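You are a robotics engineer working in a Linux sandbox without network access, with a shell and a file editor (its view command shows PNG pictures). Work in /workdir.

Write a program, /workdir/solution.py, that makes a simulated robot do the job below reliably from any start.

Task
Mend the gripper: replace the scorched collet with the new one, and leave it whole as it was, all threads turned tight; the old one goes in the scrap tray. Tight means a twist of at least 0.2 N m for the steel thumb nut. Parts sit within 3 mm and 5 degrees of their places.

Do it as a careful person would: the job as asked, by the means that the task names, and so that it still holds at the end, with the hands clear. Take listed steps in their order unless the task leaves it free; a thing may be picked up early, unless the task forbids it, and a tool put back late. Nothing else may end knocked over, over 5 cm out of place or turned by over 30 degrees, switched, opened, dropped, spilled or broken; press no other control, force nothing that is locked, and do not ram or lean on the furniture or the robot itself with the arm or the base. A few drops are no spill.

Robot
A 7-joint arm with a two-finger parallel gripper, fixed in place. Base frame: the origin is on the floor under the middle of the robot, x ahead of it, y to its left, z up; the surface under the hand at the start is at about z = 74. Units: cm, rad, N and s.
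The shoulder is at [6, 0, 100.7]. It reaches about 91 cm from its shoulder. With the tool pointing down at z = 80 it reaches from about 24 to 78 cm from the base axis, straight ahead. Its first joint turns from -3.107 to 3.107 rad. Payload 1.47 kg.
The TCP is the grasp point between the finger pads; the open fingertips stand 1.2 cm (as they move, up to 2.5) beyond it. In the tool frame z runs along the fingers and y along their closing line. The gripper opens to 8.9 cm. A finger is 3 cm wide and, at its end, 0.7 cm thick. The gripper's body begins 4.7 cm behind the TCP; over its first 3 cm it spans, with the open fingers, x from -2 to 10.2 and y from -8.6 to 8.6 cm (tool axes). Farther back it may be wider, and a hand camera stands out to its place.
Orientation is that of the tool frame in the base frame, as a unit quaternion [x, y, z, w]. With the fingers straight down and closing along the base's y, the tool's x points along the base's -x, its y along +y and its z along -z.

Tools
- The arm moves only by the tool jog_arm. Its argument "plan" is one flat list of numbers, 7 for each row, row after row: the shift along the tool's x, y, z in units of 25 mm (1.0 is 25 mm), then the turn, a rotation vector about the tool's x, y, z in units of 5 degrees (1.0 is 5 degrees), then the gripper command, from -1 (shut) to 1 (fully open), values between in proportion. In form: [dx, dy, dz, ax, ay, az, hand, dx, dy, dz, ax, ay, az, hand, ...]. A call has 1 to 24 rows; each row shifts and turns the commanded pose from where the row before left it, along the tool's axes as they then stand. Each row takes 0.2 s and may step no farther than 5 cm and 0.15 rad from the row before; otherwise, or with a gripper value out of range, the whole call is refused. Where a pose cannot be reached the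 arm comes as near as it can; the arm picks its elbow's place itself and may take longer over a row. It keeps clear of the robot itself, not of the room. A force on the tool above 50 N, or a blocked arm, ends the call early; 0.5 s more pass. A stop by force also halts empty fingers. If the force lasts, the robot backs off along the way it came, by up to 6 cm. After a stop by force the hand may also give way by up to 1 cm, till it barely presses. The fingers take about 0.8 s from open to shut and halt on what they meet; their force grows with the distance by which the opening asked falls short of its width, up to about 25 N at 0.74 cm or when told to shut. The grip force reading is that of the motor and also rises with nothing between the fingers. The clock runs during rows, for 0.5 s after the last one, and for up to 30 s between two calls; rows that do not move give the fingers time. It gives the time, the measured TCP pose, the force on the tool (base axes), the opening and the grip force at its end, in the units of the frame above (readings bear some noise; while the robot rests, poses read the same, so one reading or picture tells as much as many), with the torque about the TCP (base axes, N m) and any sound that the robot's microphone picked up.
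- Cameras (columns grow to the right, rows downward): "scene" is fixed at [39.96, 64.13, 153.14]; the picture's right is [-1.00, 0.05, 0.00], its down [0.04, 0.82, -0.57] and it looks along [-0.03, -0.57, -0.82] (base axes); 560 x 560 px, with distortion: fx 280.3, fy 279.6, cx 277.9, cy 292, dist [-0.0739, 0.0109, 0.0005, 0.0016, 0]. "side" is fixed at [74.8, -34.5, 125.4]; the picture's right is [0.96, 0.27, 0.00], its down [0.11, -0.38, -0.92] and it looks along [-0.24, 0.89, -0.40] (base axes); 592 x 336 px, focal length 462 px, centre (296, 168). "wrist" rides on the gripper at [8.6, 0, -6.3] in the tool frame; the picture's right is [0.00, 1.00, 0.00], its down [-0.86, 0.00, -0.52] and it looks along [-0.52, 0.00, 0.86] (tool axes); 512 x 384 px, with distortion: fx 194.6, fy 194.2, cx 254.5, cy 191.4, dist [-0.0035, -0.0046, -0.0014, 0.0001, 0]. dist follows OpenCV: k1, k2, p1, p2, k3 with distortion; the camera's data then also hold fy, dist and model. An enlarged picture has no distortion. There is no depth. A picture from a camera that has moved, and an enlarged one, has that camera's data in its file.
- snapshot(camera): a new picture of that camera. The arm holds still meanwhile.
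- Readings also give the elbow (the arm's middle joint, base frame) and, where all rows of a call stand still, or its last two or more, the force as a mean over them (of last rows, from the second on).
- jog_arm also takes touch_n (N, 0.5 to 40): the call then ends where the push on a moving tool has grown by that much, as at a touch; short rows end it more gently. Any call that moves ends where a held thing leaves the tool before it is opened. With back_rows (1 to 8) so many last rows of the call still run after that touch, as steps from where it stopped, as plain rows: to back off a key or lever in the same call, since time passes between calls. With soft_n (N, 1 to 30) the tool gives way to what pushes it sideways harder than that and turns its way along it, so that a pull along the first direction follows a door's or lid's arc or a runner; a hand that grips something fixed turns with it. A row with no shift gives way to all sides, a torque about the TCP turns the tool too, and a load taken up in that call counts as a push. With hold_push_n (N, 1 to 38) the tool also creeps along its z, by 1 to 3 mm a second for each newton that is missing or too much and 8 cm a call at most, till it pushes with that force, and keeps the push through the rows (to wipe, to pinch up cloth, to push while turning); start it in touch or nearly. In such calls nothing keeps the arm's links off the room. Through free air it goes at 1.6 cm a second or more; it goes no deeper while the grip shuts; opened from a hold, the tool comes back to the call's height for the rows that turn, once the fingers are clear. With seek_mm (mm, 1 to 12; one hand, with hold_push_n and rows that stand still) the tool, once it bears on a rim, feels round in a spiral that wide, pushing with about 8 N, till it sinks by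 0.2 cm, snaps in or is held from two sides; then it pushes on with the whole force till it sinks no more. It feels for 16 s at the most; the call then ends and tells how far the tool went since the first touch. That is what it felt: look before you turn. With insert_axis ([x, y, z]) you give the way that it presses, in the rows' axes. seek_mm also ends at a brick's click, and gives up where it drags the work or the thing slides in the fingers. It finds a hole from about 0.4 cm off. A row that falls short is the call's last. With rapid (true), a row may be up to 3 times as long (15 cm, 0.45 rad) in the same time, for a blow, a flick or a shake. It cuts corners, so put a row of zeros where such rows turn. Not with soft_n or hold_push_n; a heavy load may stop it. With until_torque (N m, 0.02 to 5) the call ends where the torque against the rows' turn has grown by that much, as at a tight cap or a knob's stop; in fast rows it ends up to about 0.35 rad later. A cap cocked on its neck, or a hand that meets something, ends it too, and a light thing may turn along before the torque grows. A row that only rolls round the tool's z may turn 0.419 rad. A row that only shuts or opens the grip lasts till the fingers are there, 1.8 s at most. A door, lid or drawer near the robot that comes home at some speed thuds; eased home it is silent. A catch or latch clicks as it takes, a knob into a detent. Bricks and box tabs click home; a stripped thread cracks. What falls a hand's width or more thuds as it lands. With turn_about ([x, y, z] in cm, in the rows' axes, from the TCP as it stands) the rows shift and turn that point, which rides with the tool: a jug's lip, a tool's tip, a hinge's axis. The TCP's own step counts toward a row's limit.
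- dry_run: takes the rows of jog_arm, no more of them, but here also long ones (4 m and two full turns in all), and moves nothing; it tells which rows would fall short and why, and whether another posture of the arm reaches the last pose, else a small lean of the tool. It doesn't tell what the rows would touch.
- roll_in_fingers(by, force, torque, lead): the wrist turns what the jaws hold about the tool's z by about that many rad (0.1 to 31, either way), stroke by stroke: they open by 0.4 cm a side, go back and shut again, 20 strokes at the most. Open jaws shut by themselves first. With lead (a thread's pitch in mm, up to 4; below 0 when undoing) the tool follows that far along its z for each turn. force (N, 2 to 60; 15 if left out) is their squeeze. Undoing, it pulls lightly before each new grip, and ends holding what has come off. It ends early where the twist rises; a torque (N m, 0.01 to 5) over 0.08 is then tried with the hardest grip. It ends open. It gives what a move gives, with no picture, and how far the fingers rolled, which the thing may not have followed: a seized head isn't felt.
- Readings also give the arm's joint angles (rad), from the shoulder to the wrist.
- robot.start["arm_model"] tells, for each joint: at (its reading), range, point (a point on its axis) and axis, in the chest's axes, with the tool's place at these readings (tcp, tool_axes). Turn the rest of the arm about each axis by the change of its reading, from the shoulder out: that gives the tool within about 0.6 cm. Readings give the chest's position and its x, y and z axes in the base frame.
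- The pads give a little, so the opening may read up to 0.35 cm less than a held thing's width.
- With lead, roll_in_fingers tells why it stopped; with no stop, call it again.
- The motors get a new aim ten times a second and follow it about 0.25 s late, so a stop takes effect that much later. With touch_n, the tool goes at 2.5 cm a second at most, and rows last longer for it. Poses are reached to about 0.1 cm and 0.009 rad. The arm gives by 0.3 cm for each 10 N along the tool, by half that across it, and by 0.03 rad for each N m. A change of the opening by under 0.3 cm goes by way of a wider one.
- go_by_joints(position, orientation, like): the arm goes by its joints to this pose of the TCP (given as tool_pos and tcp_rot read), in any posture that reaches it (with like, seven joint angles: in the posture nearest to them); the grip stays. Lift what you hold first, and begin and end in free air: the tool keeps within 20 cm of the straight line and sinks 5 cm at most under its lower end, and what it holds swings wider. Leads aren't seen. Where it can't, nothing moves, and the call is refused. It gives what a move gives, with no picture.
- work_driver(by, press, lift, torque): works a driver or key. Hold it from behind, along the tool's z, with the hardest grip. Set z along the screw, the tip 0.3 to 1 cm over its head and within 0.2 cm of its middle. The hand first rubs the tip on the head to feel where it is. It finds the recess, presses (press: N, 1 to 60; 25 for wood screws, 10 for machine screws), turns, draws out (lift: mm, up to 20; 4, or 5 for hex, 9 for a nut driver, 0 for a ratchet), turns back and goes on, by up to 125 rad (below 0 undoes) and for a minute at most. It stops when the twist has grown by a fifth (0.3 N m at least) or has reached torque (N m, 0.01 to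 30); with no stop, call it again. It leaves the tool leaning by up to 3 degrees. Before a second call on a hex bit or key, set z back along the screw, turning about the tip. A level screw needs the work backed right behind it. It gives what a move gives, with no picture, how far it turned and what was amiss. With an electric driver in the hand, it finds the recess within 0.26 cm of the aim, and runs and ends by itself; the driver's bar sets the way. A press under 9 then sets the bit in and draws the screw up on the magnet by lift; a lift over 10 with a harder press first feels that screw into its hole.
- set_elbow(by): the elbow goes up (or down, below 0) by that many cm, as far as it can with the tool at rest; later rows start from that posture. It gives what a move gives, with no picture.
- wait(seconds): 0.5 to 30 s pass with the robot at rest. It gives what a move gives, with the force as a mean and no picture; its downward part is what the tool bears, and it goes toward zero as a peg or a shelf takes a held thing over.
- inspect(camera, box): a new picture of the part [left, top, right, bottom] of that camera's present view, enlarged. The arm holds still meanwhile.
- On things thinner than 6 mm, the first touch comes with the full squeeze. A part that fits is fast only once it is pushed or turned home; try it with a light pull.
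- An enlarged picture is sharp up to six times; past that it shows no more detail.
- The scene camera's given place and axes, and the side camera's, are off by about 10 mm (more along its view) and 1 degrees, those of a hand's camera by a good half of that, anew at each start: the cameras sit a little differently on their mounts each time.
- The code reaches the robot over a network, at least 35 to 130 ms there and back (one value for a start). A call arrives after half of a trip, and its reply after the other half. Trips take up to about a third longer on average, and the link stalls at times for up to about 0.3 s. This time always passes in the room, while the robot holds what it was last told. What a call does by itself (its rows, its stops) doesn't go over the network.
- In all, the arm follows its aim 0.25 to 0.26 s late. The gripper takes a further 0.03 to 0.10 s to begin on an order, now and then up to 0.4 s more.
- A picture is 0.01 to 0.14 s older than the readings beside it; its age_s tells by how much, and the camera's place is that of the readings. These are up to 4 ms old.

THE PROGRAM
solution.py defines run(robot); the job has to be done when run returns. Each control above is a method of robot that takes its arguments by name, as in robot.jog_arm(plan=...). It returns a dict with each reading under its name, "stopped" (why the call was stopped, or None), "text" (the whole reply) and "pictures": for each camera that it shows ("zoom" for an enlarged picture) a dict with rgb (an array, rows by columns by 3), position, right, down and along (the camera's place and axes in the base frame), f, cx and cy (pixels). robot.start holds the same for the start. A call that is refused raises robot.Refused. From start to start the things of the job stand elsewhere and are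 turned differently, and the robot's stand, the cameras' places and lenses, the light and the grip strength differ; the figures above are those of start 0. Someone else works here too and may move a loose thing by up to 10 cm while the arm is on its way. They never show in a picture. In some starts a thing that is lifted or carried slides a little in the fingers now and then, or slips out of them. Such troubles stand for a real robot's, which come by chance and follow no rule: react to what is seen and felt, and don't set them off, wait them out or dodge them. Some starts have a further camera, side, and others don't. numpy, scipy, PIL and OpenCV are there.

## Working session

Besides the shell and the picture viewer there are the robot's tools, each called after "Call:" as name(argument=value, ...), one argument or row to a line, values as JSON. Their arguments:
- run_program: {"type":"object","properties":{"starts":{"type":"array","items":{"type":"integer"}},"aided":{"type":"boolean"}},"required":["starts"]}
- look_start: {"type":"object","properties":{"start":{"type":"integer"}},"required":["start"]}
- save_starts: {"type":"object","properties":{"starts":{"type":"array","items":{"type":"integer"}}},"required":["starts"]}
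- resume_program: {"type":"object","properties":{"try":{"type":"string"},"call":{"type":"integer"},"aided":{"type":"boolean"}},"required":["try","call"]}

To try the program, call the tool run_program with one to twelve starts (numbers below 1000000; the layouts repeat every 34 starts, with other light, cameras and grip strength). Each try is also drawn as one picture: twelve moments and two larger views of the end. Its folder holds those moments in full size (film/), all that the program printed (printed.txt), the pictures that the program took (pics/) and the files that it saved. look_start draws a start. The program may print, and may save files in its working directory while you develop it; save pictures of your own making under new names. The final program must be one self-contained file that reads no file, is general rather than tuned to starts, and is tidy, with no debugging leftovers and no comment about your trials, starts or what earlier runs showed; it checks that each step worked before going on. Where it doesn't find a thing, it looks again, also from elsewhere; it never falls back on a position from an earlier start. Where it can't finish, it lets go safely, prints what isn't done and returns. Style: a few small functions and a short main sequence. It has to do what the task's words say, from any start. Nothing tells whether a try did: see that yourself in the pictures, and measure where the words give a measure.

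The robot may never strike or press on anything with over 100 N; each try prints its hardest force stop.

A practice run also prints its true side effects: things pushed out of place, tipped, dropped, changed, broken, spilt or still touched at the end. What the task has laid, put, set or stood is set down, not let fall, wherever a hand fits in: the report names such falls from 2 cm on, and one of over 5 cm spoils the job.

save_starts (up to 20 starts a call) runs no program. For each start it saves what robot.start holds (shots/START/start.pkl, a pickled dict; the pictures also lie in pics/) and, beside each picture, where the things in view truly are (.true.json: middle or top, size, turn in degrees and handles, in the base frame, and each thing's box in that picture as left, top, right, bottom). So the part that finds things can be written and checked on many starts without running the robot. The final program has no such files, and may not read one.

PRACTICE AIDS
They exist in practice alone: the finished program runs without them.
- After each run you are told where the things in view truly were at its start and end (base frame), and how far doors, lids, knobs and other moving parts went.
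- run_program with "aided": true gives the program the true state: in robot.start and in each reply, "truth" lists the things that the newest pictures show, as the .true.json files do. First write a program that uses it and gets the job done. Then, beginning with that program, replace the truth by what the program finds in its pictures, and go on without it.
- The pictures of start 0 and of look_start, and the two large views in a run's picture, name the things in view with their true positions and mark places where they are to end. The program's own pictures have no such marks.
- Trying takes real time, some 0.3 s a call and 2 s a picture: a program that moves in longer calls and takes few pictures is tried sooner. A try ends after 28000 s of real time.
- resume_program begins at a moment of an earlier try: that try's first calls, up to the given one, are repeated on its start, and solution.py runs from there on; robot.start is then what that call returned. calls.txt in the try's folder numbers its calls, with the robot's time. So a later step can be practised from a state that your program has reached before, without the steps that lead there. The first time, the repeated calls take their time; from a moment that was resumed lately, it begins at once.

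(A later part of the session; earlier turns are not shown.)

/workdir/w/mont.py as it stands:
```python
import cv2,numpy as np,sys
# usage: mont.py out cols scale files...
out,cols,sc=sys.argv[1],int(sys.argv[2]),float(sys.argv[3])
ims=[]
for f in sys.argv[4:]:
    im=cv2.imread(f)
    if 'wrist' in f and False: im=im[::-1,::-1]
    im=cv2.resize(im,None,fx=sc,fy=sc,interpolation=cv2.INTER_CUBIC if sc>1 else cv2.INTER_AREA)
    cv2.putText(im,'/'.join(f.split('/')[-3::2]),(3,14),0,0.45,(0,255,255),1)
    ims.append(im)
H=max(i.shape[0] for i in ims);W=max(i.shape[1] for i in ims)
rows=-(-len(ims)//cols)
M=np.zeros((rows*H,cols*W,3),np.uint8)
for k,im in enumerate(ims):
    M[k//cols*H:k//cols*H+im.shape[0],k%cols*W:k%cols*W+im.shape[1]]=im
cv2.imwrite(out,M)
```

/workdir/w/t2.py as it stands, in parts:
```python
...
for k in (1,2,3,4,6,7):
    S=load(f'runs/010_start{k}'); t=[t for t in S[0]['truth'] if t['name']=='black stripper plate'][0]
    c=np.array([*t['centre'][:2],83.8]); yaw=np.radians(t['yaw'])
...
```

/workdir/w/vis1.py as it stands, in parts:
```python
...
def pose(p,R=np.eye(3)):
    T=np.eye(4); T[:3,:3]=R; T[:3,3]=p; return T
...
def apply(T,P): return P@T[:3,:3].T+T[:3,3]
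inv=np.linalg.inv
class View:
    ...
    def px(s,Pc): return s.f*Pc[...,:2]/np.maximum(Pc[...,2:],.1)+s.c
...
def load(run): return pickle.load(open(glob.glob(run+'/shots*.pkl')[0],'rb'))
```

View /workdir/w/m.png

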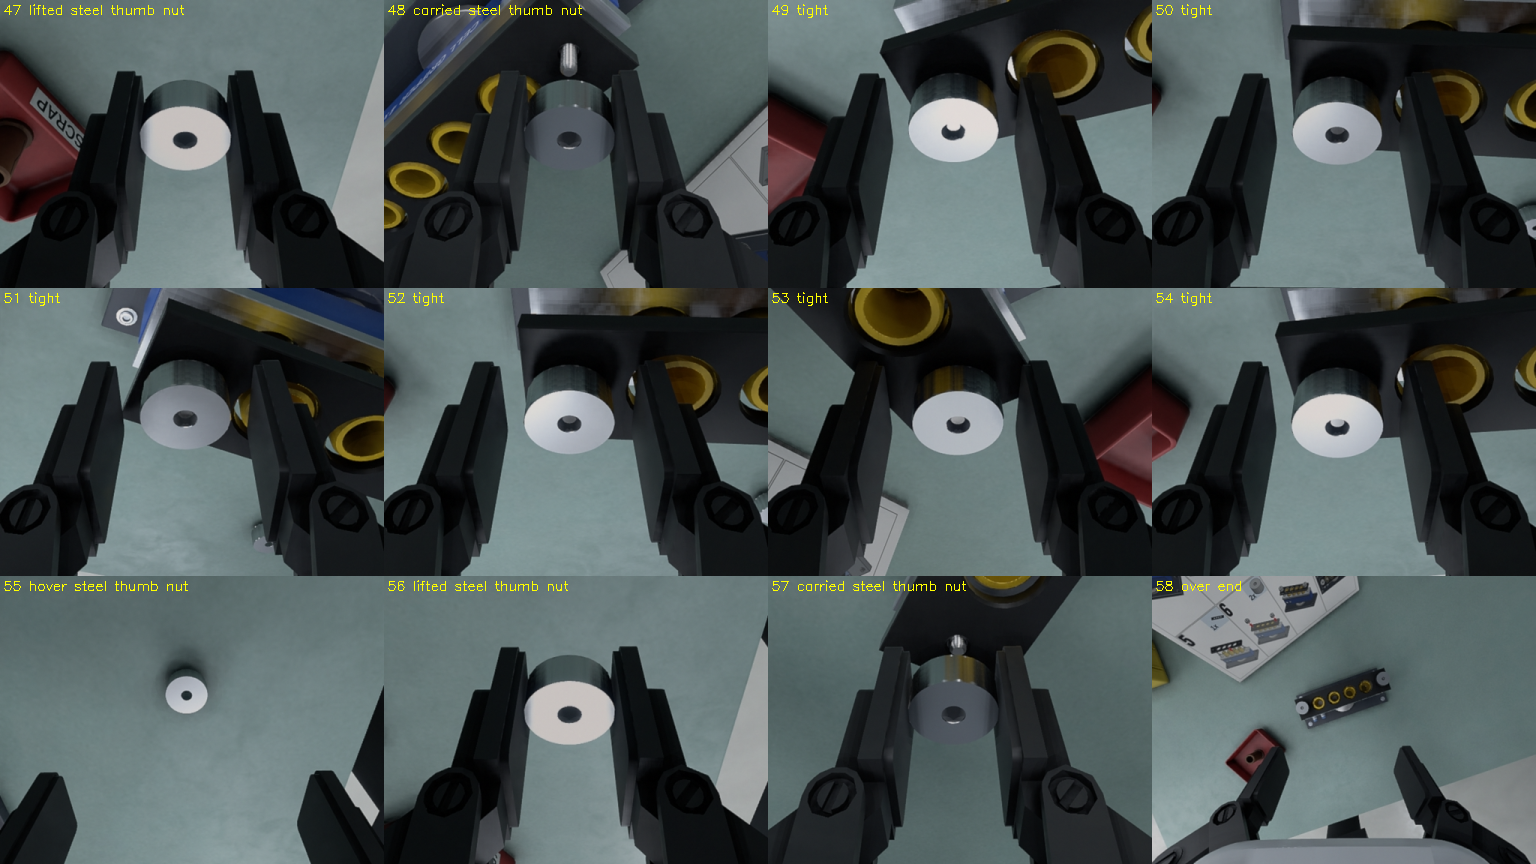

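```bash
cd /workdir; python3 - <<'EOF'
import pickle
for k in (3,4,6):
    S=pickle.load(open(f'runs/010_start{k}/shots.pkl','rb'))
    print('start',k)
    for i,s in enumerate(S):
        if i>=44 and (s['tag'] in('tight','over end') or 'carried steel' in s['tag']):
            print(i,s['tag'],[(t['name'].split()[-2][:5],t['centre'],t['tilt'],t['foot_top_z'][0],t['yaw'] if 'nut' in t['name'] else '') for t in s['truth'] if any(x in t['name'] for x in('plate','spacer','nut')) and t['centre'][2]>79])
EOF
sed -n 330,368p runs/010_start3/log.txt | grep spin | cut -c1-150; sed -n 313,343p runs/010_start1/log.txt | grep spin | cut -c1-150; cat runs/010_start2/printed.txt | head -50
```

```text
start 3
50 carried steel thumb nut [('keepe', [60.5, -25.0, 80.6], 0, 80.2, ''), ('strip', [60.4, -25.0, 82.5], 6, 81.0, ''), ('white', [60.5, -16.2, 82.0], 0, 81.0, ''), ('thumb', [60.4, -16.2, 87.1], 0, 86.3, 103.0)]
51 tight [('keepe', [60.5, -25.0, 81.4], 7, 79.8, ''), ('strip', [60.4, -24.9, 83.3], 0, 82.8, ''), ('thumb', [60.5, -16.2, 84.4], 0, 83.6, -122.0)]
52 tight [('keepe', [60.5, -25.0, 81.4], 7, 79.8, ''), ('strip', [60.4, -24.9, 83.3], 0, 82.8, ''), ('thumb', [60.5, -16.2, 84.4], 0, 83.6, -126.0)]
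55 carried steel thumb nut [('keepe', [60.5, -25.0, 81.4], 7, 79.8, ''), ('strip', [60.4, -24.9, 83.3], 0, 82.8, ''), ('thumb', [60.5, -16.2, 84.4], 0, 83.6, -126.0), ('thumb', [60.6, -33.7, 87.2], 1, 86.4, 87.0)]
56 tight [('keepe', [60.5, -25.0, 81.3], 6, 79.8, ''), ('strip', [60.4, -24.9, 83.2], 0, 82.8, ''), ('thumb', [60.5, -16.2, 84.4], 0, 83.6, -126.0), ('thumb', [60.5, -33.8, 84.3], 0, 83.6, -156.0)]
57 over end [('keepe', [60.5, -25.0, 81.3], 6, 79.8, ''), ('strip', [60.4, -24.9, 83.2], 0, 82.8, ''), ('thumb', [60.5, -16.2, 84.4], 0, 83.6, -126.0), ('thumb', [60.5, -33.8, 84.3], 0, 83.6, -156.0)]
start 4
48 carried steel thumb nut [('keepe', [60.5, 32.2, 80.6], 0, 80.2, ''), ('strip', [60.5, 32.2, 83.4], 0, 83.0, ''), ('white', [54.2, 38.4, 82.0], 0, 81.0, ''), ('white', [66.7, 26.0, 82.0], 0, 81.0, ''), ('thumb', [54.2, 38.4, 87.2], 0, 86.4, 132.0)]
49 tight [('keepe', [60.5, 32.2, 80.9], 3, 80.0, ''), ('strip', [60.4, 32.2, 83.7], 3, 82.8, ''), ('white', [54.2, 38.4, 81.9], 3, 80.9, ''), ('white', [66.7, 26.0, 82.7], 3, 81.7, ''), ('thumb', [54.2, 38.4, 84.5], 0, 83.7, -76.0)]
50 tight [('keepe', [60.5, 32.2, 81.0], 3, 80.0, ''), ('strip', [60.4, 32.2, 83.7], 3, 82.8, ''), ('white', [54.1, 38.4, 81.9], 3, 80.8, ''), ('white', [66.7, 26.0, 82.8], 3, 81.8, ''), ('thumb', [54.2, 38.4, 84.5], 0, 83.7, -96.0)]
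51 tight [('keepe', [60.5, 32.2, 81.0], 3, 80.0, ''), ('strip', [60.4, 32.2, 83.8], 3, 82.8, ''), ('white', [54.2, 38.4, 81.9], 3, 80.8, ''), ('white', [66.7, 26.0, 82.9], 3, 81.8, ''), ('thumb', [54.2, 38.4, 84.5], 0, 83.7, -112.0)]
52 tight [('keepe', [60.5, 32.2, 81.0], 4, 80.0, ''), ('strip', [60.4, 32.2, 83.8], 4, 82.8, ''), ('white', [54.2, 38.4, 81.9], 4, 80.8, ''), ('white', [66.7, 26.0, 83.0], 4, 81.9, ''), ('thumb', [54.2, 38.4, 84.5], 0, 83.7, -128.0)]
53 tight [('keepe', [60.5, 32.2, 81.1], 4, 80.0, ''), ('strip', [60.4, 32.2, 83.9], 4, 82.8, ''), ('white', [54.2, 38.4, 81.9], 4, 80.8, ''), ('white', [66.7, 26.0, 83.1], 4, 82.0, ''), ('thumb', [54.2, 38.4, 84.5], 0, 83.7, -156.0)]
54 tight [('keepe', [60.5, 32.2, 81.1], 4, 80.0, ''), ('strip', [60.4, 32.2, 83.9], 4, 82.8, ''), ('white', [54.2, 38.4, 81.9], 4, 80.8, ''), ('white', [66.7, 26.0, 83.1], 4, 82.0, ''), ('thumb', [54.2, 38.4, 84.5], 0, 83.7, -157.0)]
57 carried steel thumb nut [('keepe', [60.5, 32.2, 81.1], 4, 80.0, ''), ('strip', [60.4, 32.2, 83.9], 4, 82.8, ''), ('white', [54.2, 38.4, 81.9], 4, 80.8, ''), ('white', [66.7, 26.0, 83.1], 4, 82.0, ''), ('thumb', [54.2, 38.4, 84.5], 0, 83.7, -157.0), ('thumb', [66.8, 25.9, 87.2], 1, 86.4, 133.0)]
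58 over end [('keepe', [60.5, 32.1, 81.1], 4, 80.0, ''), ('strip', [60.4, 32.2, 83.9], 4, 82.8, ''), ('white', [54.2, 38.4, 81.9], 4, 80.8, ''), ('white', [66.7, 25.9, 83.1], 4, 82.0, ''), ('thumb', [54.2, 38.4, 84.5], 0, 83.7, -157.0), ('thumb', [66.7, 26.0, 85.6], 4, 84.8, 9.0)]
start 6
48 carried steel thumb nut [('keepe', [56.9, 42.8, 80.6], 0, 80.2, ''), ('strip', [56.9, 42.8, 83.4], 0, 83.0, ''), ('white', [63.1, 36.6, 82.0], 0, 81.0, ''), ('thumb', [50.7, 49.1, 87.3], 1, 86.5, 125.0)]
49 tight [('keepe', [56.9, 42.8, 80.8], 1, 80.1, ''), ('strip', [56.9, 42.8, 83.5], 1, 82.9, ''), ('white', [63.1, 36.6, 82.4], 1, 81.3, ''), ('thumb', [50.7, 49.0, 84.5], 0, 83.7, 45.0)]
50 tight [('keepe', [56.9, 42.8, 80.8], 2, 80.1, ''), ('strip', [56.9, 42.8, 83.6], 2, 82.9, ''), ('white', [63.1, 36.6, 82.5], 2, 81.5, ''), ('thumb', [50.7, 49.0, 84.5], 0, 83.7, 15.0)]
51 tight [('keepe', [56.9, 42.8, 80.9], 2, 80.0, ''), ('strip', [56.8, 42.8, 83.7], 2, 82.8, ''), ('white', [63.1, 36.5, 82.6], 2, 81.6, ''), ('thumb', [50.7, 49.0, 84.5], 0, 83.7, -17.0)]
52 tight [('keepe', [56.9, 42.8, 80.9], 3, 80.0, ''), ('strip', [56.8, 42.8, 83.7], 3, 82.8, ''), ('white', [63.1, 36.5, 82.7], 3, 81.7, ''), ('thumb', [50.7, 49.0, 84.5], 0, 83.7, -32.0)]
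53 tight [('keepe', [56.9, 42.8, 81.0], 3, 80.0, ''), ('strip', [56.8, 42.8, 83.8], 3, 82.8, ''), ('white', [63.1, 36.5, 82.8], 3, 81.8, ''), ('thumb', [50.7, 49.0, 84.5], 0, 83.7, -60.0)]
54 tight [('keepe', [56.9, 42.8, 81.0], 3, 80.0, ''), ('strip', [56.8, 42.8, 83.8], 3, 82.8, ''), ('white', [50.6, 49.0, 81.9], 3, 80.8, ''), ('white', [63.1, 36.5, 82.9], 3, 81.8, ''), ('thumb', [50.7, 49.0, 84.5], 0, 83.7, -59.0)]
57 carried steel thumb nut [('keepe', [56.9, 42.8, 81.0], 3, 80.0, ''), ('strip', [56.8, 42.8, 83.8], 3, 82.8, ''), ('white', [63.1, 36.5, 82.9], 3, 81.8, ''), ('thumb', [50.7, 49.0, 84.5], 0, 83.7, -59.0), ('thumb', [63.2, 36.5, 87.2], 0, 86.5, 134.0)]
58 tight [('keepe', [56.9, 42.8, 80.8], 2, 80.1, ''), ('strip', [56.9, 42.8, 83.6], 2, 82.9, ''), ('white', [63.1, 36.5, 82.5], 2, 81.4, ''), ('thumb', [50.7, 49.0, 84.5], 1, 83.7, -60.0), ('thumb', [63.1, 36.6, 85.0], 0, 84.2, 62.0)]
59 tight [('keepe', [56.9, 42.8, 80.7], 1, 80.1, ''), ('strip', [56.9, 42.8, 83.5], 1, 82.9, ''), ('white', [63.1, 36.5, 82.3], 1, 81.3, ''), ('thumb', [50.7, 49.0, 84.5], 1, 83.7, -53.0), ('thumb', [63.1, 36.6, 84.8], 0, 84.1, -147.0)]
60 tight [('keepe', [56.9, 42.8, 80.7], 1, 80.1, ''), ('strip', [56.9, 42.8, 83.5], 1, 82.9, ''), ('white', [63.1, 36.5, 82.3], 1, 81.3, ''), ('thumb', [50.7, 49.0, 84.5], 1, 83.7, -53.0), ('thumb', [63.1, 36.6, 84.8], 0, 84.1, -158.0)]
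61 over end [('keepe', [56.9, 42.8, 80.7], 1, 80.1, ''), ('strip', [56.9, 42.8, 83.5], 1, 82.9, ''), ('white', [63.1, 36.5, 82.3], 1, 81.3, ''), ('thumb', [50.7, 49.0, 84.5], 1, 83.7, -53.0), ('thumb', [63.1, 36.6, 84.8], 0, 84.1, -158.0)]
  spin err [-0.02 -0.    0.11] 585.4 [60.51, -16.21, 86.86] yaw -162.9 tilt 0.1 0.0 F [0.6, -0.4, -0.6] Tz 0.04 w 2.69 23.7 q 0.089 2.581 
  spin err [-0.04  0.01 -0.01] 590.0 [60.49, -16.2, 86.77] yaw 129.8 tilt 0.2 0.1 F [-0.6, 0.4, 0.6] Tz 0.01 w 3.97 0.1 q 0.953 -2.176 
  spin err [-0.04  0.01  0.01] 595.4 [60.48, -16.2, 86.73] yaw -162.9 tilt 0.0 0.0 F [-3.4, -1.1, 1.3] Tz 0.0 w 2.64 24.1 q 0.058 2.574 
  spin err [ 0.02 -0.03  0.1 ] 599.8 [60.55, -16.21, 86.83] yaw 129.8 tilt 0.4 0.2 F [0.3, -0.6, -0.1] Tz -0.01 w 4.05 0.0 q 0.963 -2.175 
  spin err [0.01 0.02 0.06] 605.8 [60.54, -16.18, 86.75] yaw -162.5 tilt -0.1 -0.0 F [1.1, -0.5, -1.4] Tz 0.0 w 2.64 23.9 q 0.079 2.576 
  spin err [0.03 0.06 0.11] 611.0 [60.56, -16.13, 86.84] yaw 130.2 tilt 0.5 0.3 F [-0.1, -0.4, 0.5] Tz 0.01 w 4.01 0.1 q 0.962 -2.18 
  spin err [-0.02  0.01  0.02] 616.2 [60.5, -16.18, 86.7] yaw -162.4 tilt 0.1 -0.1 F [1.3, -1.3, 0.8] Tz -0.02 w 2.66 24.6 q 0.079 2.574 
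  spin err [-0.04  0.01  0.12] 620.7 [60.48, -16.18, 86.85] yaw 130.1 tilt 0.3 0.0 F [0.6, -0.8, -0.8] Tz 0.0 w 4.06 0.0 q 0.956 -2.18 
  spin err [-0.05 -0.01  0.05] 626.7 [60.46, -16.19, 86.74] yaw -162.2 tilt 0.4 -0.1 F [1.8, 0.8, -2.5] Tz -0.04 w 2.71 24.5 q 0.082 2.569 
  spin err [ 0.03 -0.02  0.12] 631.9 [60.53, -16.21, 86.84] yaw 130.1 tilt 0.4 0.1 F [0.4, 0.8, -0.1] Tz 0.02 w 3.98 0.1 q 0.958 -2.182 
  spin err [-0.01 -0.02  0.05] 638.1 [60.48, -16.21, 86.73] yaw -162.2 tilt 0.0 -0.1 F [1.3, -0.3, -0.5] Tz -0.02 w 2.58 24.3 q 0.079 2.571 
  spin err [0.03 0.07 0.11] 643.3 [60.52, -16.13, 86.82] yaw 130.5 tilt 0.4 -0.0 F [0.1, 0.8, 0.2] Tz -0.02 w 4.03 0.0 q 0.956 -2.183 
  spin err [0.02 0.   0.02] 649.5 [60.51, -16.2, 86.68] yaw -162.3 tilt 0.2 0.0 F [1.3, 0.2, -2.2] Tz -0.01 w 2.63 24.2 q 0.079 2.569 
  spin err [0.15 0.07 0.19] 654.9 [60.64, -16.13, 86.88] yaw 130.4 tilt 0.4 0.1 F [0.5, 0.4, 0.2] Tz -0.01 w 3.97 0.1 q 0.941 -2.192 
  spin err [0.02 0.02 0.1 ] 660.2 [60.53, -16.19, 86.77] yaw -162.2 tilt 0.2 -0.1 F [0.9, 0.3, 0.7] Tz -0.03 w 2.67 23.9 q 0.051 2.56 
  spin err [ 0.1  -0.04  0.25] 664.6 [60.62, -16.25, 86.95] yaw 130.4 tilt 0.4 0.1 F [-1.3, 0.2, -0.3] Tz -0.01 w 3.99 0.0 q 0.949 -2.19 
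  spin err [0.01 0.04 0.11] 670.6 [60.53, -16.18, 86.79] yaw -161.9 tilt 0.1 -0.1 F [1.4, 0.6, -2.3] Tz 0.0 w 2.68 23.5 q 0.072 2.562 
  spin err [0.03 0.04 0.09] 676.1 [60.55, -16.17, 86.82] yaw 130.2 tilt 0.4 0.1 F [0.1, 0.2, 0.2] Tz -0.01 w 3.98 0.0 q 0.941 -2.19 
  spin err [-0.02  0.01  0.1 ] 679.4 [60.49, -16.2, 86.79] yaw 78.7 tilt 0.2 0.1 F [-0.7, -1.1, 0.9] Tz -0.13 w 2.57 23.9 q 0.756 -1.381 {'stopped': '
  spin err [ 0.04 -0.02  0.08] 559.6 [60.47, -6.17, 86.89] yaw -152.6 tilt 0.1 -0.2 F [-0.5, -0.6, 1.0] Tz -0.01 w 2.67 27.8 q -1.518 1.876 
  spin err [ 0.05  0.05 -0.05] 564.3 [60.48, -6.1, 86.78] yaw 139.8 tilt 0.0 0.0 F [0.5, -0.1, 0.2] Tz -0.01 w 4.08 0.0 q -0.845 -2.857 
  spin err [ 0.02 -0.04 -0.01] 569.5 [60.47, -6.19, 86.74] yaw -152.9 tilt 0.2 -0.2 F [3.4, -4.0, -0.4] Tz -0.03 w 2.65 27.8 q -1.52 1.88 
  spin err [-0.03  0.03  0.15] 574.4 [60.42, -6.13, 86.9] yaw 139.8 tilt 0.0 0.1 F [0.0, 0.5, 0.2] Tz 0.02 w 4.02 0.1 q -0.859 -2.864 
  spin err [-0.03 -0.06  0.02] 580.3 [60.42, -6.21, 86.72] yaw -152.7 tilt 0.2 -0.2 F [1.1, -1.0, -5.0] Tz 0.02 w 2.68 27.6 q -1.522 1.873 
  spin err [-0.05  0.07  0.2 ] 586.2 [60.39, -6.1, 86.84] yaw 139.9 tilt 0.0 0.1 F [0.7, 0.1, -0.8] Tz -0.02 w 3.97 0.0 q -0.855 -2.864 
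  spin err [0.02 0.   0.14] 591.3 [60.47, -6.16, 86.77] yaw -152.6 tilt 0.2 -0.2 F [0.9, -2.8, -0.1] Tz 0.06 w 2.66 27.8 q -1.525 1.871 
  spin err [-0.01  0.01  0.16] 595.6 [60.42, -6.15, 86.84] yaw 140.1 tilt 0.0 0.0 F [-0.3, 0.5, 0.6] Tz -0.01 w 4.03 0.0 q -0.862 -2.871 
  spin err [ 0.01 -0.05  0.13] 600.8 [60.45, -6.2, 86.81] yaw -152.6 tilt 0.2 -0.1 F [0.6, 0.2, 0.2] Tz -0.04 w 2.65 28.4 q -1.527 1.871 
  spin err [ 0.03 -0.01  0.19] 605.3 [60.47, -6.18, 86.91] yaw 139.9 tilt 0.2 -0.2 F [0.8, 0.2, -0.1] Tz -0.04 w 4.02 0.1 q -0.873 -2.868 
  spin err [ 0.02 -0.02  0.13] 610.4 [60.47, -6.19, 86.84] yaw -152.5 tilt 0.2 -0.2 F [2.0, -2.7, -0.2] Tz 0.03 w 2.64 28.1 q -1.531 1.871 
  spin err [-0.03 -0.07  0.13] 614.7 [60.43, -6.23, 86.88] yaw 140.2 tilt 0.3 0.0 F [-0.2, -0.2, 0.2] Tz -0.01 w 3.96 0.0 q -0.878 -2.882 
  spin err [ 0.01 -0.04  0.07] 620.6 [60.46, -6.2, 86.78] yaw -152.1 tilt 0.1 -0.2 F [0.8, -0.6, 0.6] Tz -0.04 w 2.68 27.6 q -1.531 1.862 
  spin err [-0.04 -0.01  0.12] 625.9 [60.42, -6.18, 86.87] yaw 140.0 tilt 0.2 -0.3 F [0.0, -0.2, -0.5] Tz -0.01 w 4.02 0.0 q -0.888 -2.878 
  spin err [-0.02 -0.06  0.16] 629.4 [60.43, -6.21, 86.88] yaw 15.3 tilt -0.0 0.1 F [-0.1, 1.0, 0.5] Tz -0.16 w 2.6 27.8 q -1.232 -0.901 {'stopped': '
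```

```bash
cd /workdir; cat > w/t3.py <<'EOF'
from vis1 import *
ims=[]
for k in (1,2,3,4,6,7):
    S=load(f'runs/010_start{k}'); t=[t for t in S[0]['truth'] if t['name']=='black stripper plate'][0]
    c=np.array([*t['centre'][:2],74.]); yaw=np.radians(t['yaw'])
    for tag in('over first','over apart'):
        s=[s for s in S if s['tag']==tag][0]; v=View(s['pic'])
        g=np.stack(np.meshgrid(np.arange(-50,50,.25),np.arange(35,-40,-.25)),-1); P=np.dstack([g,g[...,0]*0])
        F=pose(c,Rot.from_euler('z',yaw).as_matrix())
        uv=v.px(apply(inv(v.T)@F,P)).astype(np.float32)
        im=cv2.remap(v.rgb,uv[...,0],uv[...,1],cv2.INTER_LINEAR)[...,::-1].copy()
        cv2.putText(im,f'{k} {tag}',(3,14),0,.45,(0,255,255),1); ims.append(im)
cv2.imwrite('w/m.png',np.vstack([np.hstack(ims[i:i+4]) for i in range(0,12,4)]))
EOF
python3 w/t3.py; grep -h -E "EVENT|LOSTAT|GAVE|BLOCKED|HAND" runs/010_start3/log.txt | cut -c1-250;  grep -E "EVENT|LOSTAT|GAVE" runs/010_start{1,6}/log.txt | cut -c1-350
```

```text
HAND lifted new collet 2.53 [-0.11 -0.01  1.94] (-165.0, 0)
HAND carried new collet 2.53 [-0.18  0.01  1.94] (-165.0, 0)
HAND lifted steel thumb nut 2.63 [0.03 0.06 2.12] (87.0, 0)
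EVENT lost steel thumb nut carried t: 165.8
LOSTAT [ 39.46 -11.02  89.01] [{'name': 'steel thumb nut', 'centre': [41.0, -11.5, 74.7], 'size': [2.7, 2.7, 1.5], 'yaw': -117.0, 'tilt': 0, 'foot_top_z': [74.0, 75.5]}, {'name': 'steel thumb nut', 'centre': [60.5, -33.8, 84.5], 'size': [2.7, 2.7, 1.
LOSTAT [{'name': 'steel thumb nut', 'centre': [41.0, -11.5, 74.7], 'size': [2.7, 2.7, 1.5], 'yaw': -117.0, 'tilt': 0, 'foot_top_z': [74.0, 75.5]}, {'name': 'steel thumb nut', 'centre': [60.5, -33.8, 84.5], 'size': [2.7, 2.7, 1.5], 'yaw': -90.0, 'tilt
GAVE UP steel thumb nut
HAND lifted steel thumb nut 2.69 [0.03 0.05 2.27] (87.0, 0)
HAND carried steel thumb nut 2.69 [-0.02 -0.01  2.29] (-117.0, 0)
HAND lifted black stripper plate 4.8 [-0.06 -0.01  1.95] (-90.0, 0)
HAND carried black stripper plate 4.8 [-0.03  0.03  1.98] (-90.0, 0)
HAND lifted white spacer 1.61 [-0.01  0.03  1.82] (-90.0, 0)
HAND carried white spacer 1.61 [-0.06 -0.02  1.75] (-90.0, 0)
HAND lifted white spacer 1.61 [0.05 0.   1.74] (-90.0, 0)
HAND carried white spacer 1.61 [0.1  0.05 1.79] (-90.0, 0)
HAND lifted silver keeper plate 4.78 [0.05 0.02 1.95] (-90.0, 0)
HAND carried silver keeper plate 4.78 [-0.05  0.01  1.93] (-90.0, 0)
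HAND lifted scorched collet 2.59 [ 0.09 -0.01  1.85] (-90.0, 0)
HAND carried scorched collet 2.59 [ 0.15 -0.03  1.78] (-90.0, 0)
HAND lifted new collet 2.54 [ 0.1  -0.05  1.79] (-165.0, 0)
HAND carried new collet 2.54 [ 0.13 -0.02  1.86] (-165.0, 0)
HAND lifted silver keeper plate 4.79 [-0.11 -0.02  2.13] (-90.0, 0)
HAND carried silver keeper plate 4.79 [-0.04  0.03  2.05] (-90.0, 0)
HAND lifted white spacer 1.6 [-0.03  0.02  1.85] (-90.0, 0)
HAND carried white spacer 1.6 [-0.08  0.    1.83] (-90.0, 0)
EVENT lost white spacer lifted t: 510.3
LOSTAT [ 39.59 -24.98  88.98] [{'name': 'white spacer', 'centre': [60.5, -16.2, 82.0], 'size': [1.6, 1.6, 2.0], 'yaw': -90.0, 'tilt': 0, 'foot_top_z': [81.0, 83.0]}, {'name': 'white spacer', 'centre': [44.0, -18.6, 75.0], 'size': [1.6, 1.6, 2.0], 'ya
LOSTAT [{'name': 'white spacer', 'centre': [60.5, -16.2, 82.0], 'size': [1.6, 1.6, 2.0], 'yaw': -90.0, 'tilt': 0, 'foot_top_z': [81.0, 83.0]}, {'name': 'white spacer', 'centre': [44.0, -18.6, 75.0], 'size': [1.6, 1.6, 2.0], 'yaw': -88.0, 'tilt': 0, '
GAVE UP white spacer
HAND lifted black stripper plate 4.82 [-0.05  0.02  2.03] (-90.0, 0)
HAND carried black stripper plate 4.82 [-0.01  0.02  2.04] (-90.0, 0)
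EVENT moved steel thumb nut 1.581138830084189 {'name': 'steel thumb nut', 'centre': [41.0, -11.5, 74.7], 'size': [2.7, 2.7, 1.5], 'yaw': -117.0, 'tilt': 0, 'foot_top_z': [74.0, 75.5]}
HAND lifted steel thumb nut 2.69 [ 0.03 -0.01  1.89] (-116.0, 0)
HAND carried steel thumb nut 2.69 [ 0.02 -0.02  1.81] (103.0, 0)
HAND lifted steel thumb nut 2.7 [-0.1  -0.01  1.78] (-117.0, 1)
HAND carried steel thumb nut 2.7 [-0.04  0.01  1.79] (87.0, 1)
runs/010_start1/log.txt:EVENT hit silver keeper plate
runs/010_start1/log.txt:EVENT lost silver keeper plate lifted t: 430.3
runs/010_start1/log.txt:LOSTAT [ 48.56 -28.09  88.99] [{'name': 'silver keeper plate', 'centre': [44.4, -35.1, 74.4], 'size': [20.5, 4.8, 0.8], 'yaw': -103.0, 'tilt': 0, 'foot_top_z': [74.0, 74.8]}]
runs/010_start1/log.txt:LOSTAT [{'name': 'silver keeper plate', 'centre': [44.4, -35.1, 74.4], 'size': [20.5, 4.8, 0.8], 'yaw': -103.0, 'tilt': 0, 'foot_top_z': [74.0, 74.8]}]
runs/010_start1/log.txt:GAVE UP silver keeper plate
runs/010_start6/log.txt:EVENT lost new collet lifted t: 416.1
runs/010_start6/log.txt:LOSTAT [52.12 18.28 89.05] [{'name': 'new collet', 'centre': [42.8, 20.0, 76.0], 'size': [3.3, 3.3, 4.0], 'yaw': 5.0, 'tilt': 0, 'foot_top_z': [74.0, 78.0]}]
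runs/010_start6/log.txt:LOSTAT [{'name': 'new collet', 'centre': [42.8, 20.0, 76.0], 'size': [3.3, 3.3, 4.0], 'yaw': 5.0, 'tilt': 0, 'foot_top_z': [74.0, 78.0]}]
runs/010_start6/log.txt:GAVE UP new collet
```

View /workdir/w/m.png

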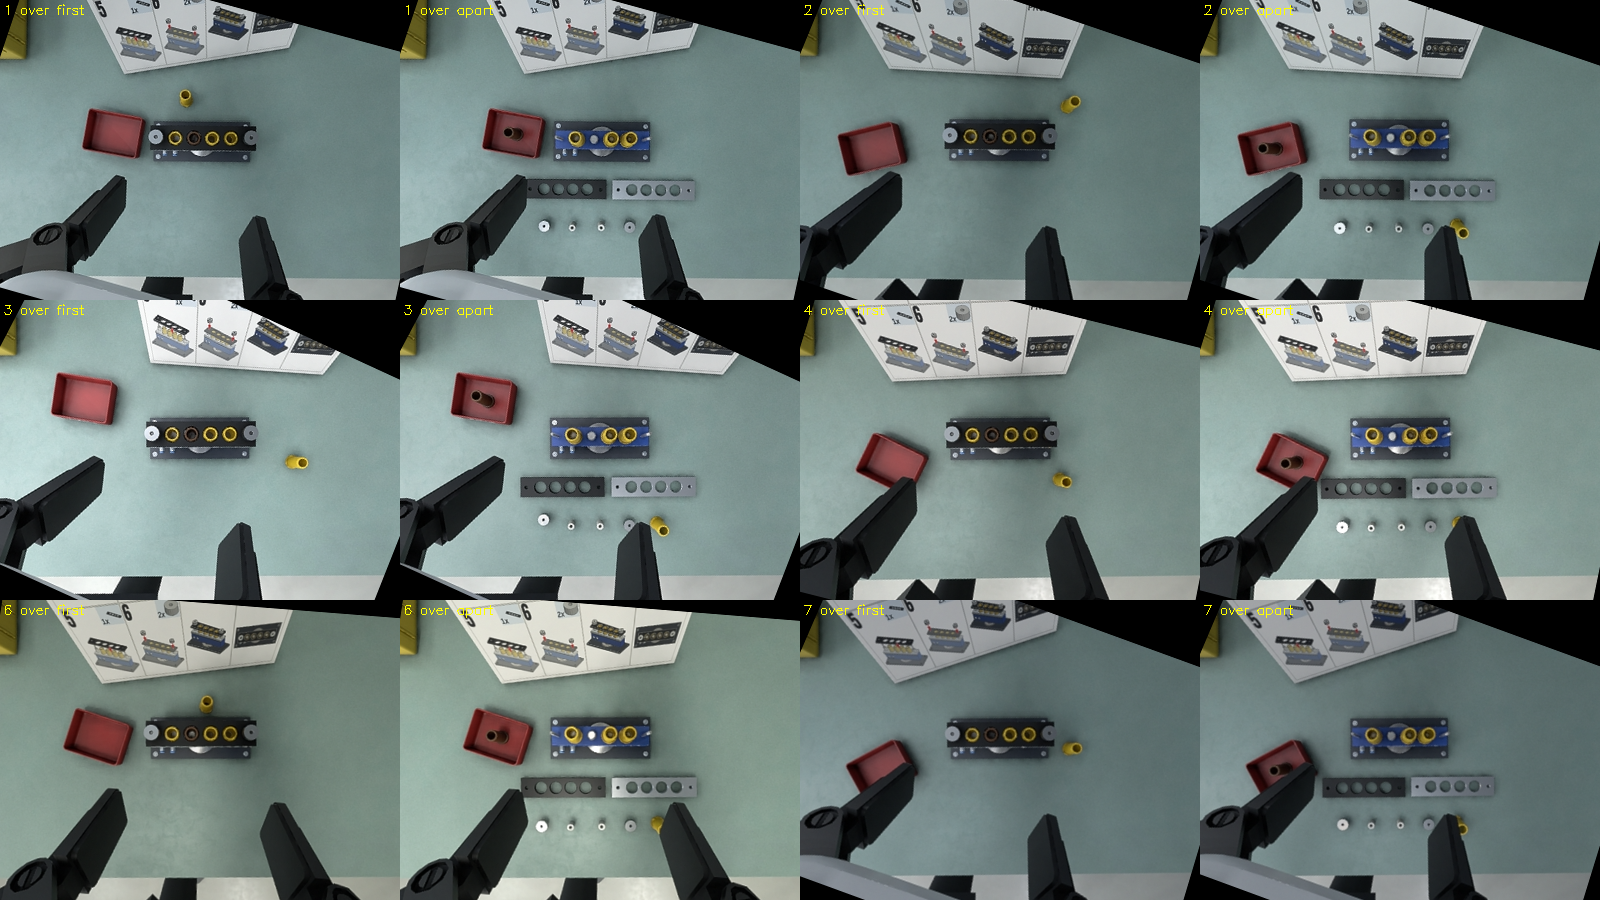

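```bash
cd /workdir; ls runs/010_start2/film runs/010_start2/pics | head -40; python3 w/mont.py w/m.png 3 0.8 $(ls runs/010_start2/film/*.png | sed -n '2p;4p;6p;7p;8p;10p')
```

```text
runs/010_start2/film:
00_0s.png
01_38s.png
02_64s.png
03_105s.png
04_141s.png
05_200s.png
06_254s.png
07_358s.png
08_446s.png
09_619s.png
10_724s.png
11_829s.png

runs/010_start2/pics:
000_scene.json
000_scene.png
000_side.json
000_side.png
000_wrist.json
000_wrist.png
006_zoom.json
006_zoom.png
008_zoom.json
008_zoom.png
011_zoom.json
011_zoom.png
013_zoom.json
013_zoom.png
016_zoom.json
016_zoom.png
018_zoom.json
018_zoom.png
021_zoom.json
021_zoom.png
023_zoom.json
023_zoom.png
027_zoom.json
027_zoom.png
030_zoom.json
```

View /workdir/runs/010_start2/film.png

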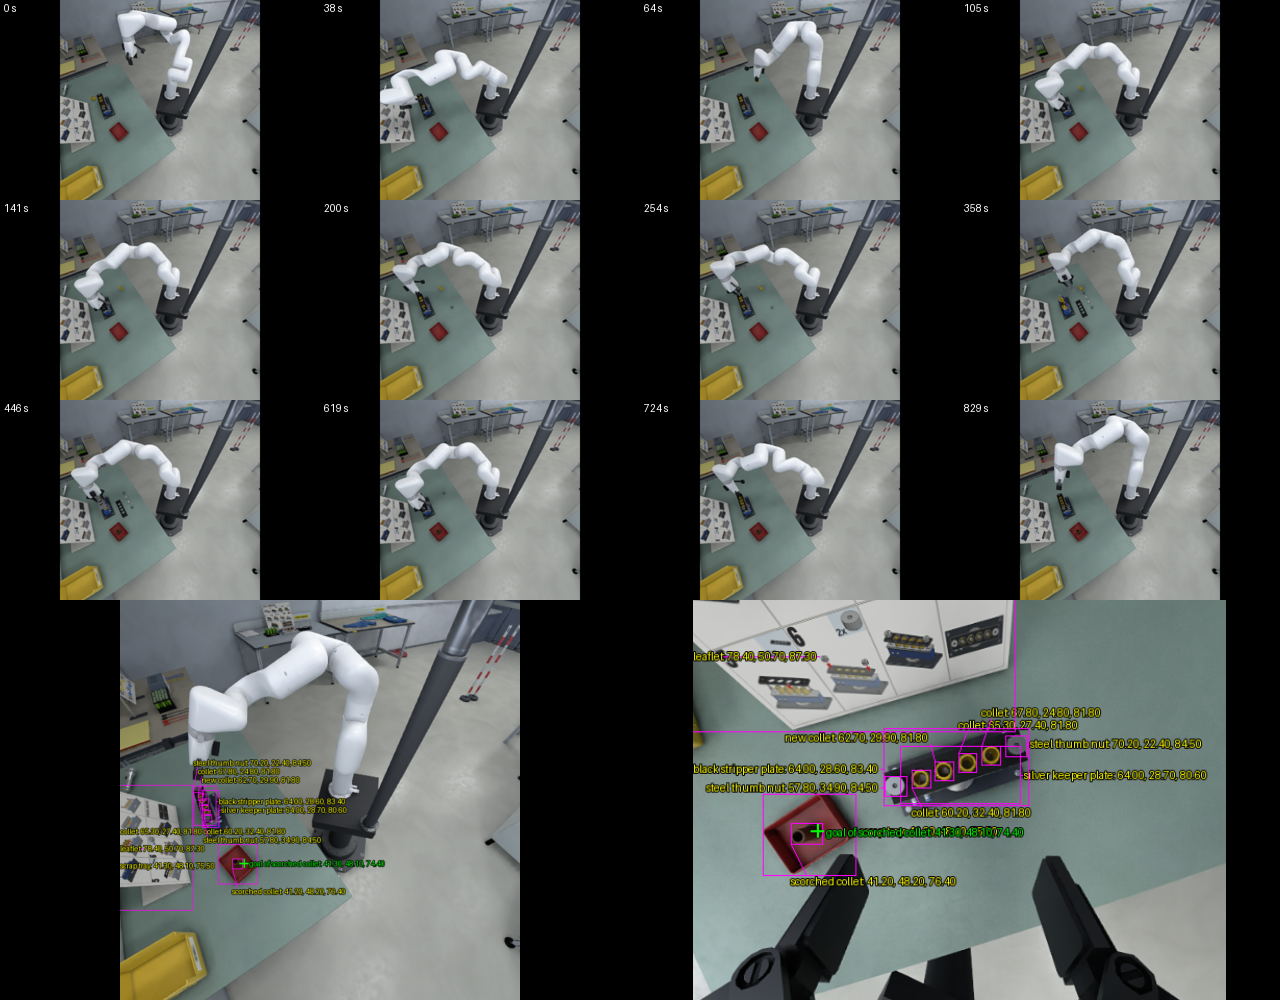

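```bash
cd /workdir; python3 w/mont.py w/m.png 3 1.0 $(ls shots/{0,1,2,3,4,5,6,7,8,9,10,11}/pics/000_side.png 2>/dev/null | head -6) $(ls runs/010_start2/film/*.png | sed -n '5p;6p;9p'); python3 - <<'EOF'
import pickle,numpy as np
for k in range(0,40,3):
    s=pickle.load(open(f'/workdir/shots/{k}/start.pkl','rb'))
    print(k,s['tool_pos'],s['tcp_rot'],s['joint angles'],s['chest position'],list(s['pictures']))
print(s['arm_model'])
EOF
```

```text
0 [18.95, 40.18, 110.83] [0.0, 1.0, 0.0, 0.0] [1.25, -0.182, 0.009, 1.831, 0.002, 1.492, -1.885] [0.0, 0.0, 100.69] ['scene', 'wrist', 'side']
3 [34.41, -24.8, 113.41] [0.0, 1.0, 0.0, 0.0] [-0.648, -0.316, -0.056, 1.881, -0.017, 1.576, 2.442] [0.01, -0.01, 100.7] ['scene', 'wrist', 'side']
6 [40.57, 22.28, 105.05] [0.0, 1.0, 0.0, 0.0] [0.925, -0.244, -0.312, 2.042, -0.077, 1.332, -2.501] [-0.01, -0.01, 100.69] ['scene', 'wrist', 'side']
9 [38.82, 4.99, 110.29] [0.0, 1.0, 0.0, 0.0] [1.354, -0.801, -0.744, 2.072, -0.513, 1.7, -2.429] [0.0, 0.01, 100.69] ['scene', 'wrist', 'side']
12 [39.09, 2.37, 112.04] [0.001, 1.0, 0.001, 0.0] [1.497, -0.93, -0.775, 1.995, -0.623, 1.848, -2.368] [0.01, -0.01, 100.71] ['scene', 'wrist', 'side']
15 [7.63, 34.97, 103.91] [0.0, 1.0, 0.0, 0.0] [1.517, -0.44, 0.007, 2.258, 0.003, 1.323, -1.62] [-0.01, -0.0, 100.71] ['scene', 'wrist', 'side']
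18 [25.69, 46.48, 106.84] [0.0, 1.0, 0.0, 0.0] [1.168, 0.087, 0.003, 1.646, 0.0, 1.408, -1.97] [-0.01, 0.0, 100.71] ['scene', 'wrist', 'side']
21 [18.3, 30.87, 104.6] [0.001, 1.0, 0.0, 0.0] [1.183, -0.503, 0.007, 2.285, 0.003, 1.358, -1.953] [-0.0, 0.01, 100.7] ['scene', 'wrist', 'side']
24 [9.58, 39.27, 112.13] [0.0, 1.0, 0.0, 0.0] [1.473, -0.269, 0.007, 1.876, 0.002, 1.532, -1.663] [0.0, 0.01, 100.73] ['scene', 'wrist', 'side']
27 [39.06, 3.14, 104.88] [0.0, 1.0, 0.0, 0.0] [1.29, -0.862, -0.803, 2.234, -0.576, 1.587, -2.454] [-0.0, 0.01, 100.7] ['scene', 'wrist', 'side']
30 [41.18, 1.41, 112.95] [0.0, 1.0, 0.0, 0.0] [1.433, -0.81, -0.82, 1.922, -0.576, 1.801, -2.492] [-0.01, 0.01, 100.69] ['scene', 'wrist', 'side']
33 [23.67, 31.02, 105.07] [0.0, 1.0, 0.0, 0.0] [1.061, -0.415, -0.007, 2.206, -0.003, 1.351, -2.086] [0.01, -0.0, 100.71] ['scene', 'wrist', 'side']
36 [49.85, 1.86, 103.49] [0.0, 1.0, -0.001, 0.0] [1.566, -0.606, -1.203, 1.96, -0.565, 1.449, -2.632] [0.01, 0.0, 100.7] ['scene', 'wrist', 'side']
39 [38.92, 4.2, 110.36] [0.0, 1.0, 0.0, 0.0] [1.335, -0.806, -0.745, 2.07, -0.517, 1.705, -2.45] [-0.02, -0.01, 100.7] ['scene', 'wrist', 'side']
{'at': [1.33588, -0.80599, -0.74543, 2.07014, -0.51644, 1.70501, -2.45062], 'range': [[-3.05433, 3.05433], [-2.02458, 2.05949], [-3.05433, 3.05433], [-0.05236, 3.15905], [-3.05433, 3.05433], [-1.65806, 3.10669], [-3.05433, 3.05433]], 'point': [[6.0, 0.0, 0.0], [6.0, 0.0, 0.0], [1.08, -20.56, 20.29], [5.17, -18.79, 23.07], [33.06, -0.67, 34.33], [33.06, -0.67, 34.33], [38.92, 4.17, 24.63]], 'axis': [[0.0, 0.0, 1.0], [-0.9725, 0.2327, 0.0], [-0.1679, -0.7017, 0.6925], [-0.6053, 0.6278, 0.4894], [0.7635, 0.6318, 0.1338], [-0.6375, 0.7704, 0.0], [-0.0001, 0.0, -1.0]], 'slides': [False, False, False, False, False, False, False],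 'tcp': [38.91, 4.17, 9.65], 'tool_axes': [[-1.0, -0.0003, 0.0001], [-0.0003, 1.0, 0.0], [-0.0001, 0.0, -1.0]]}
```

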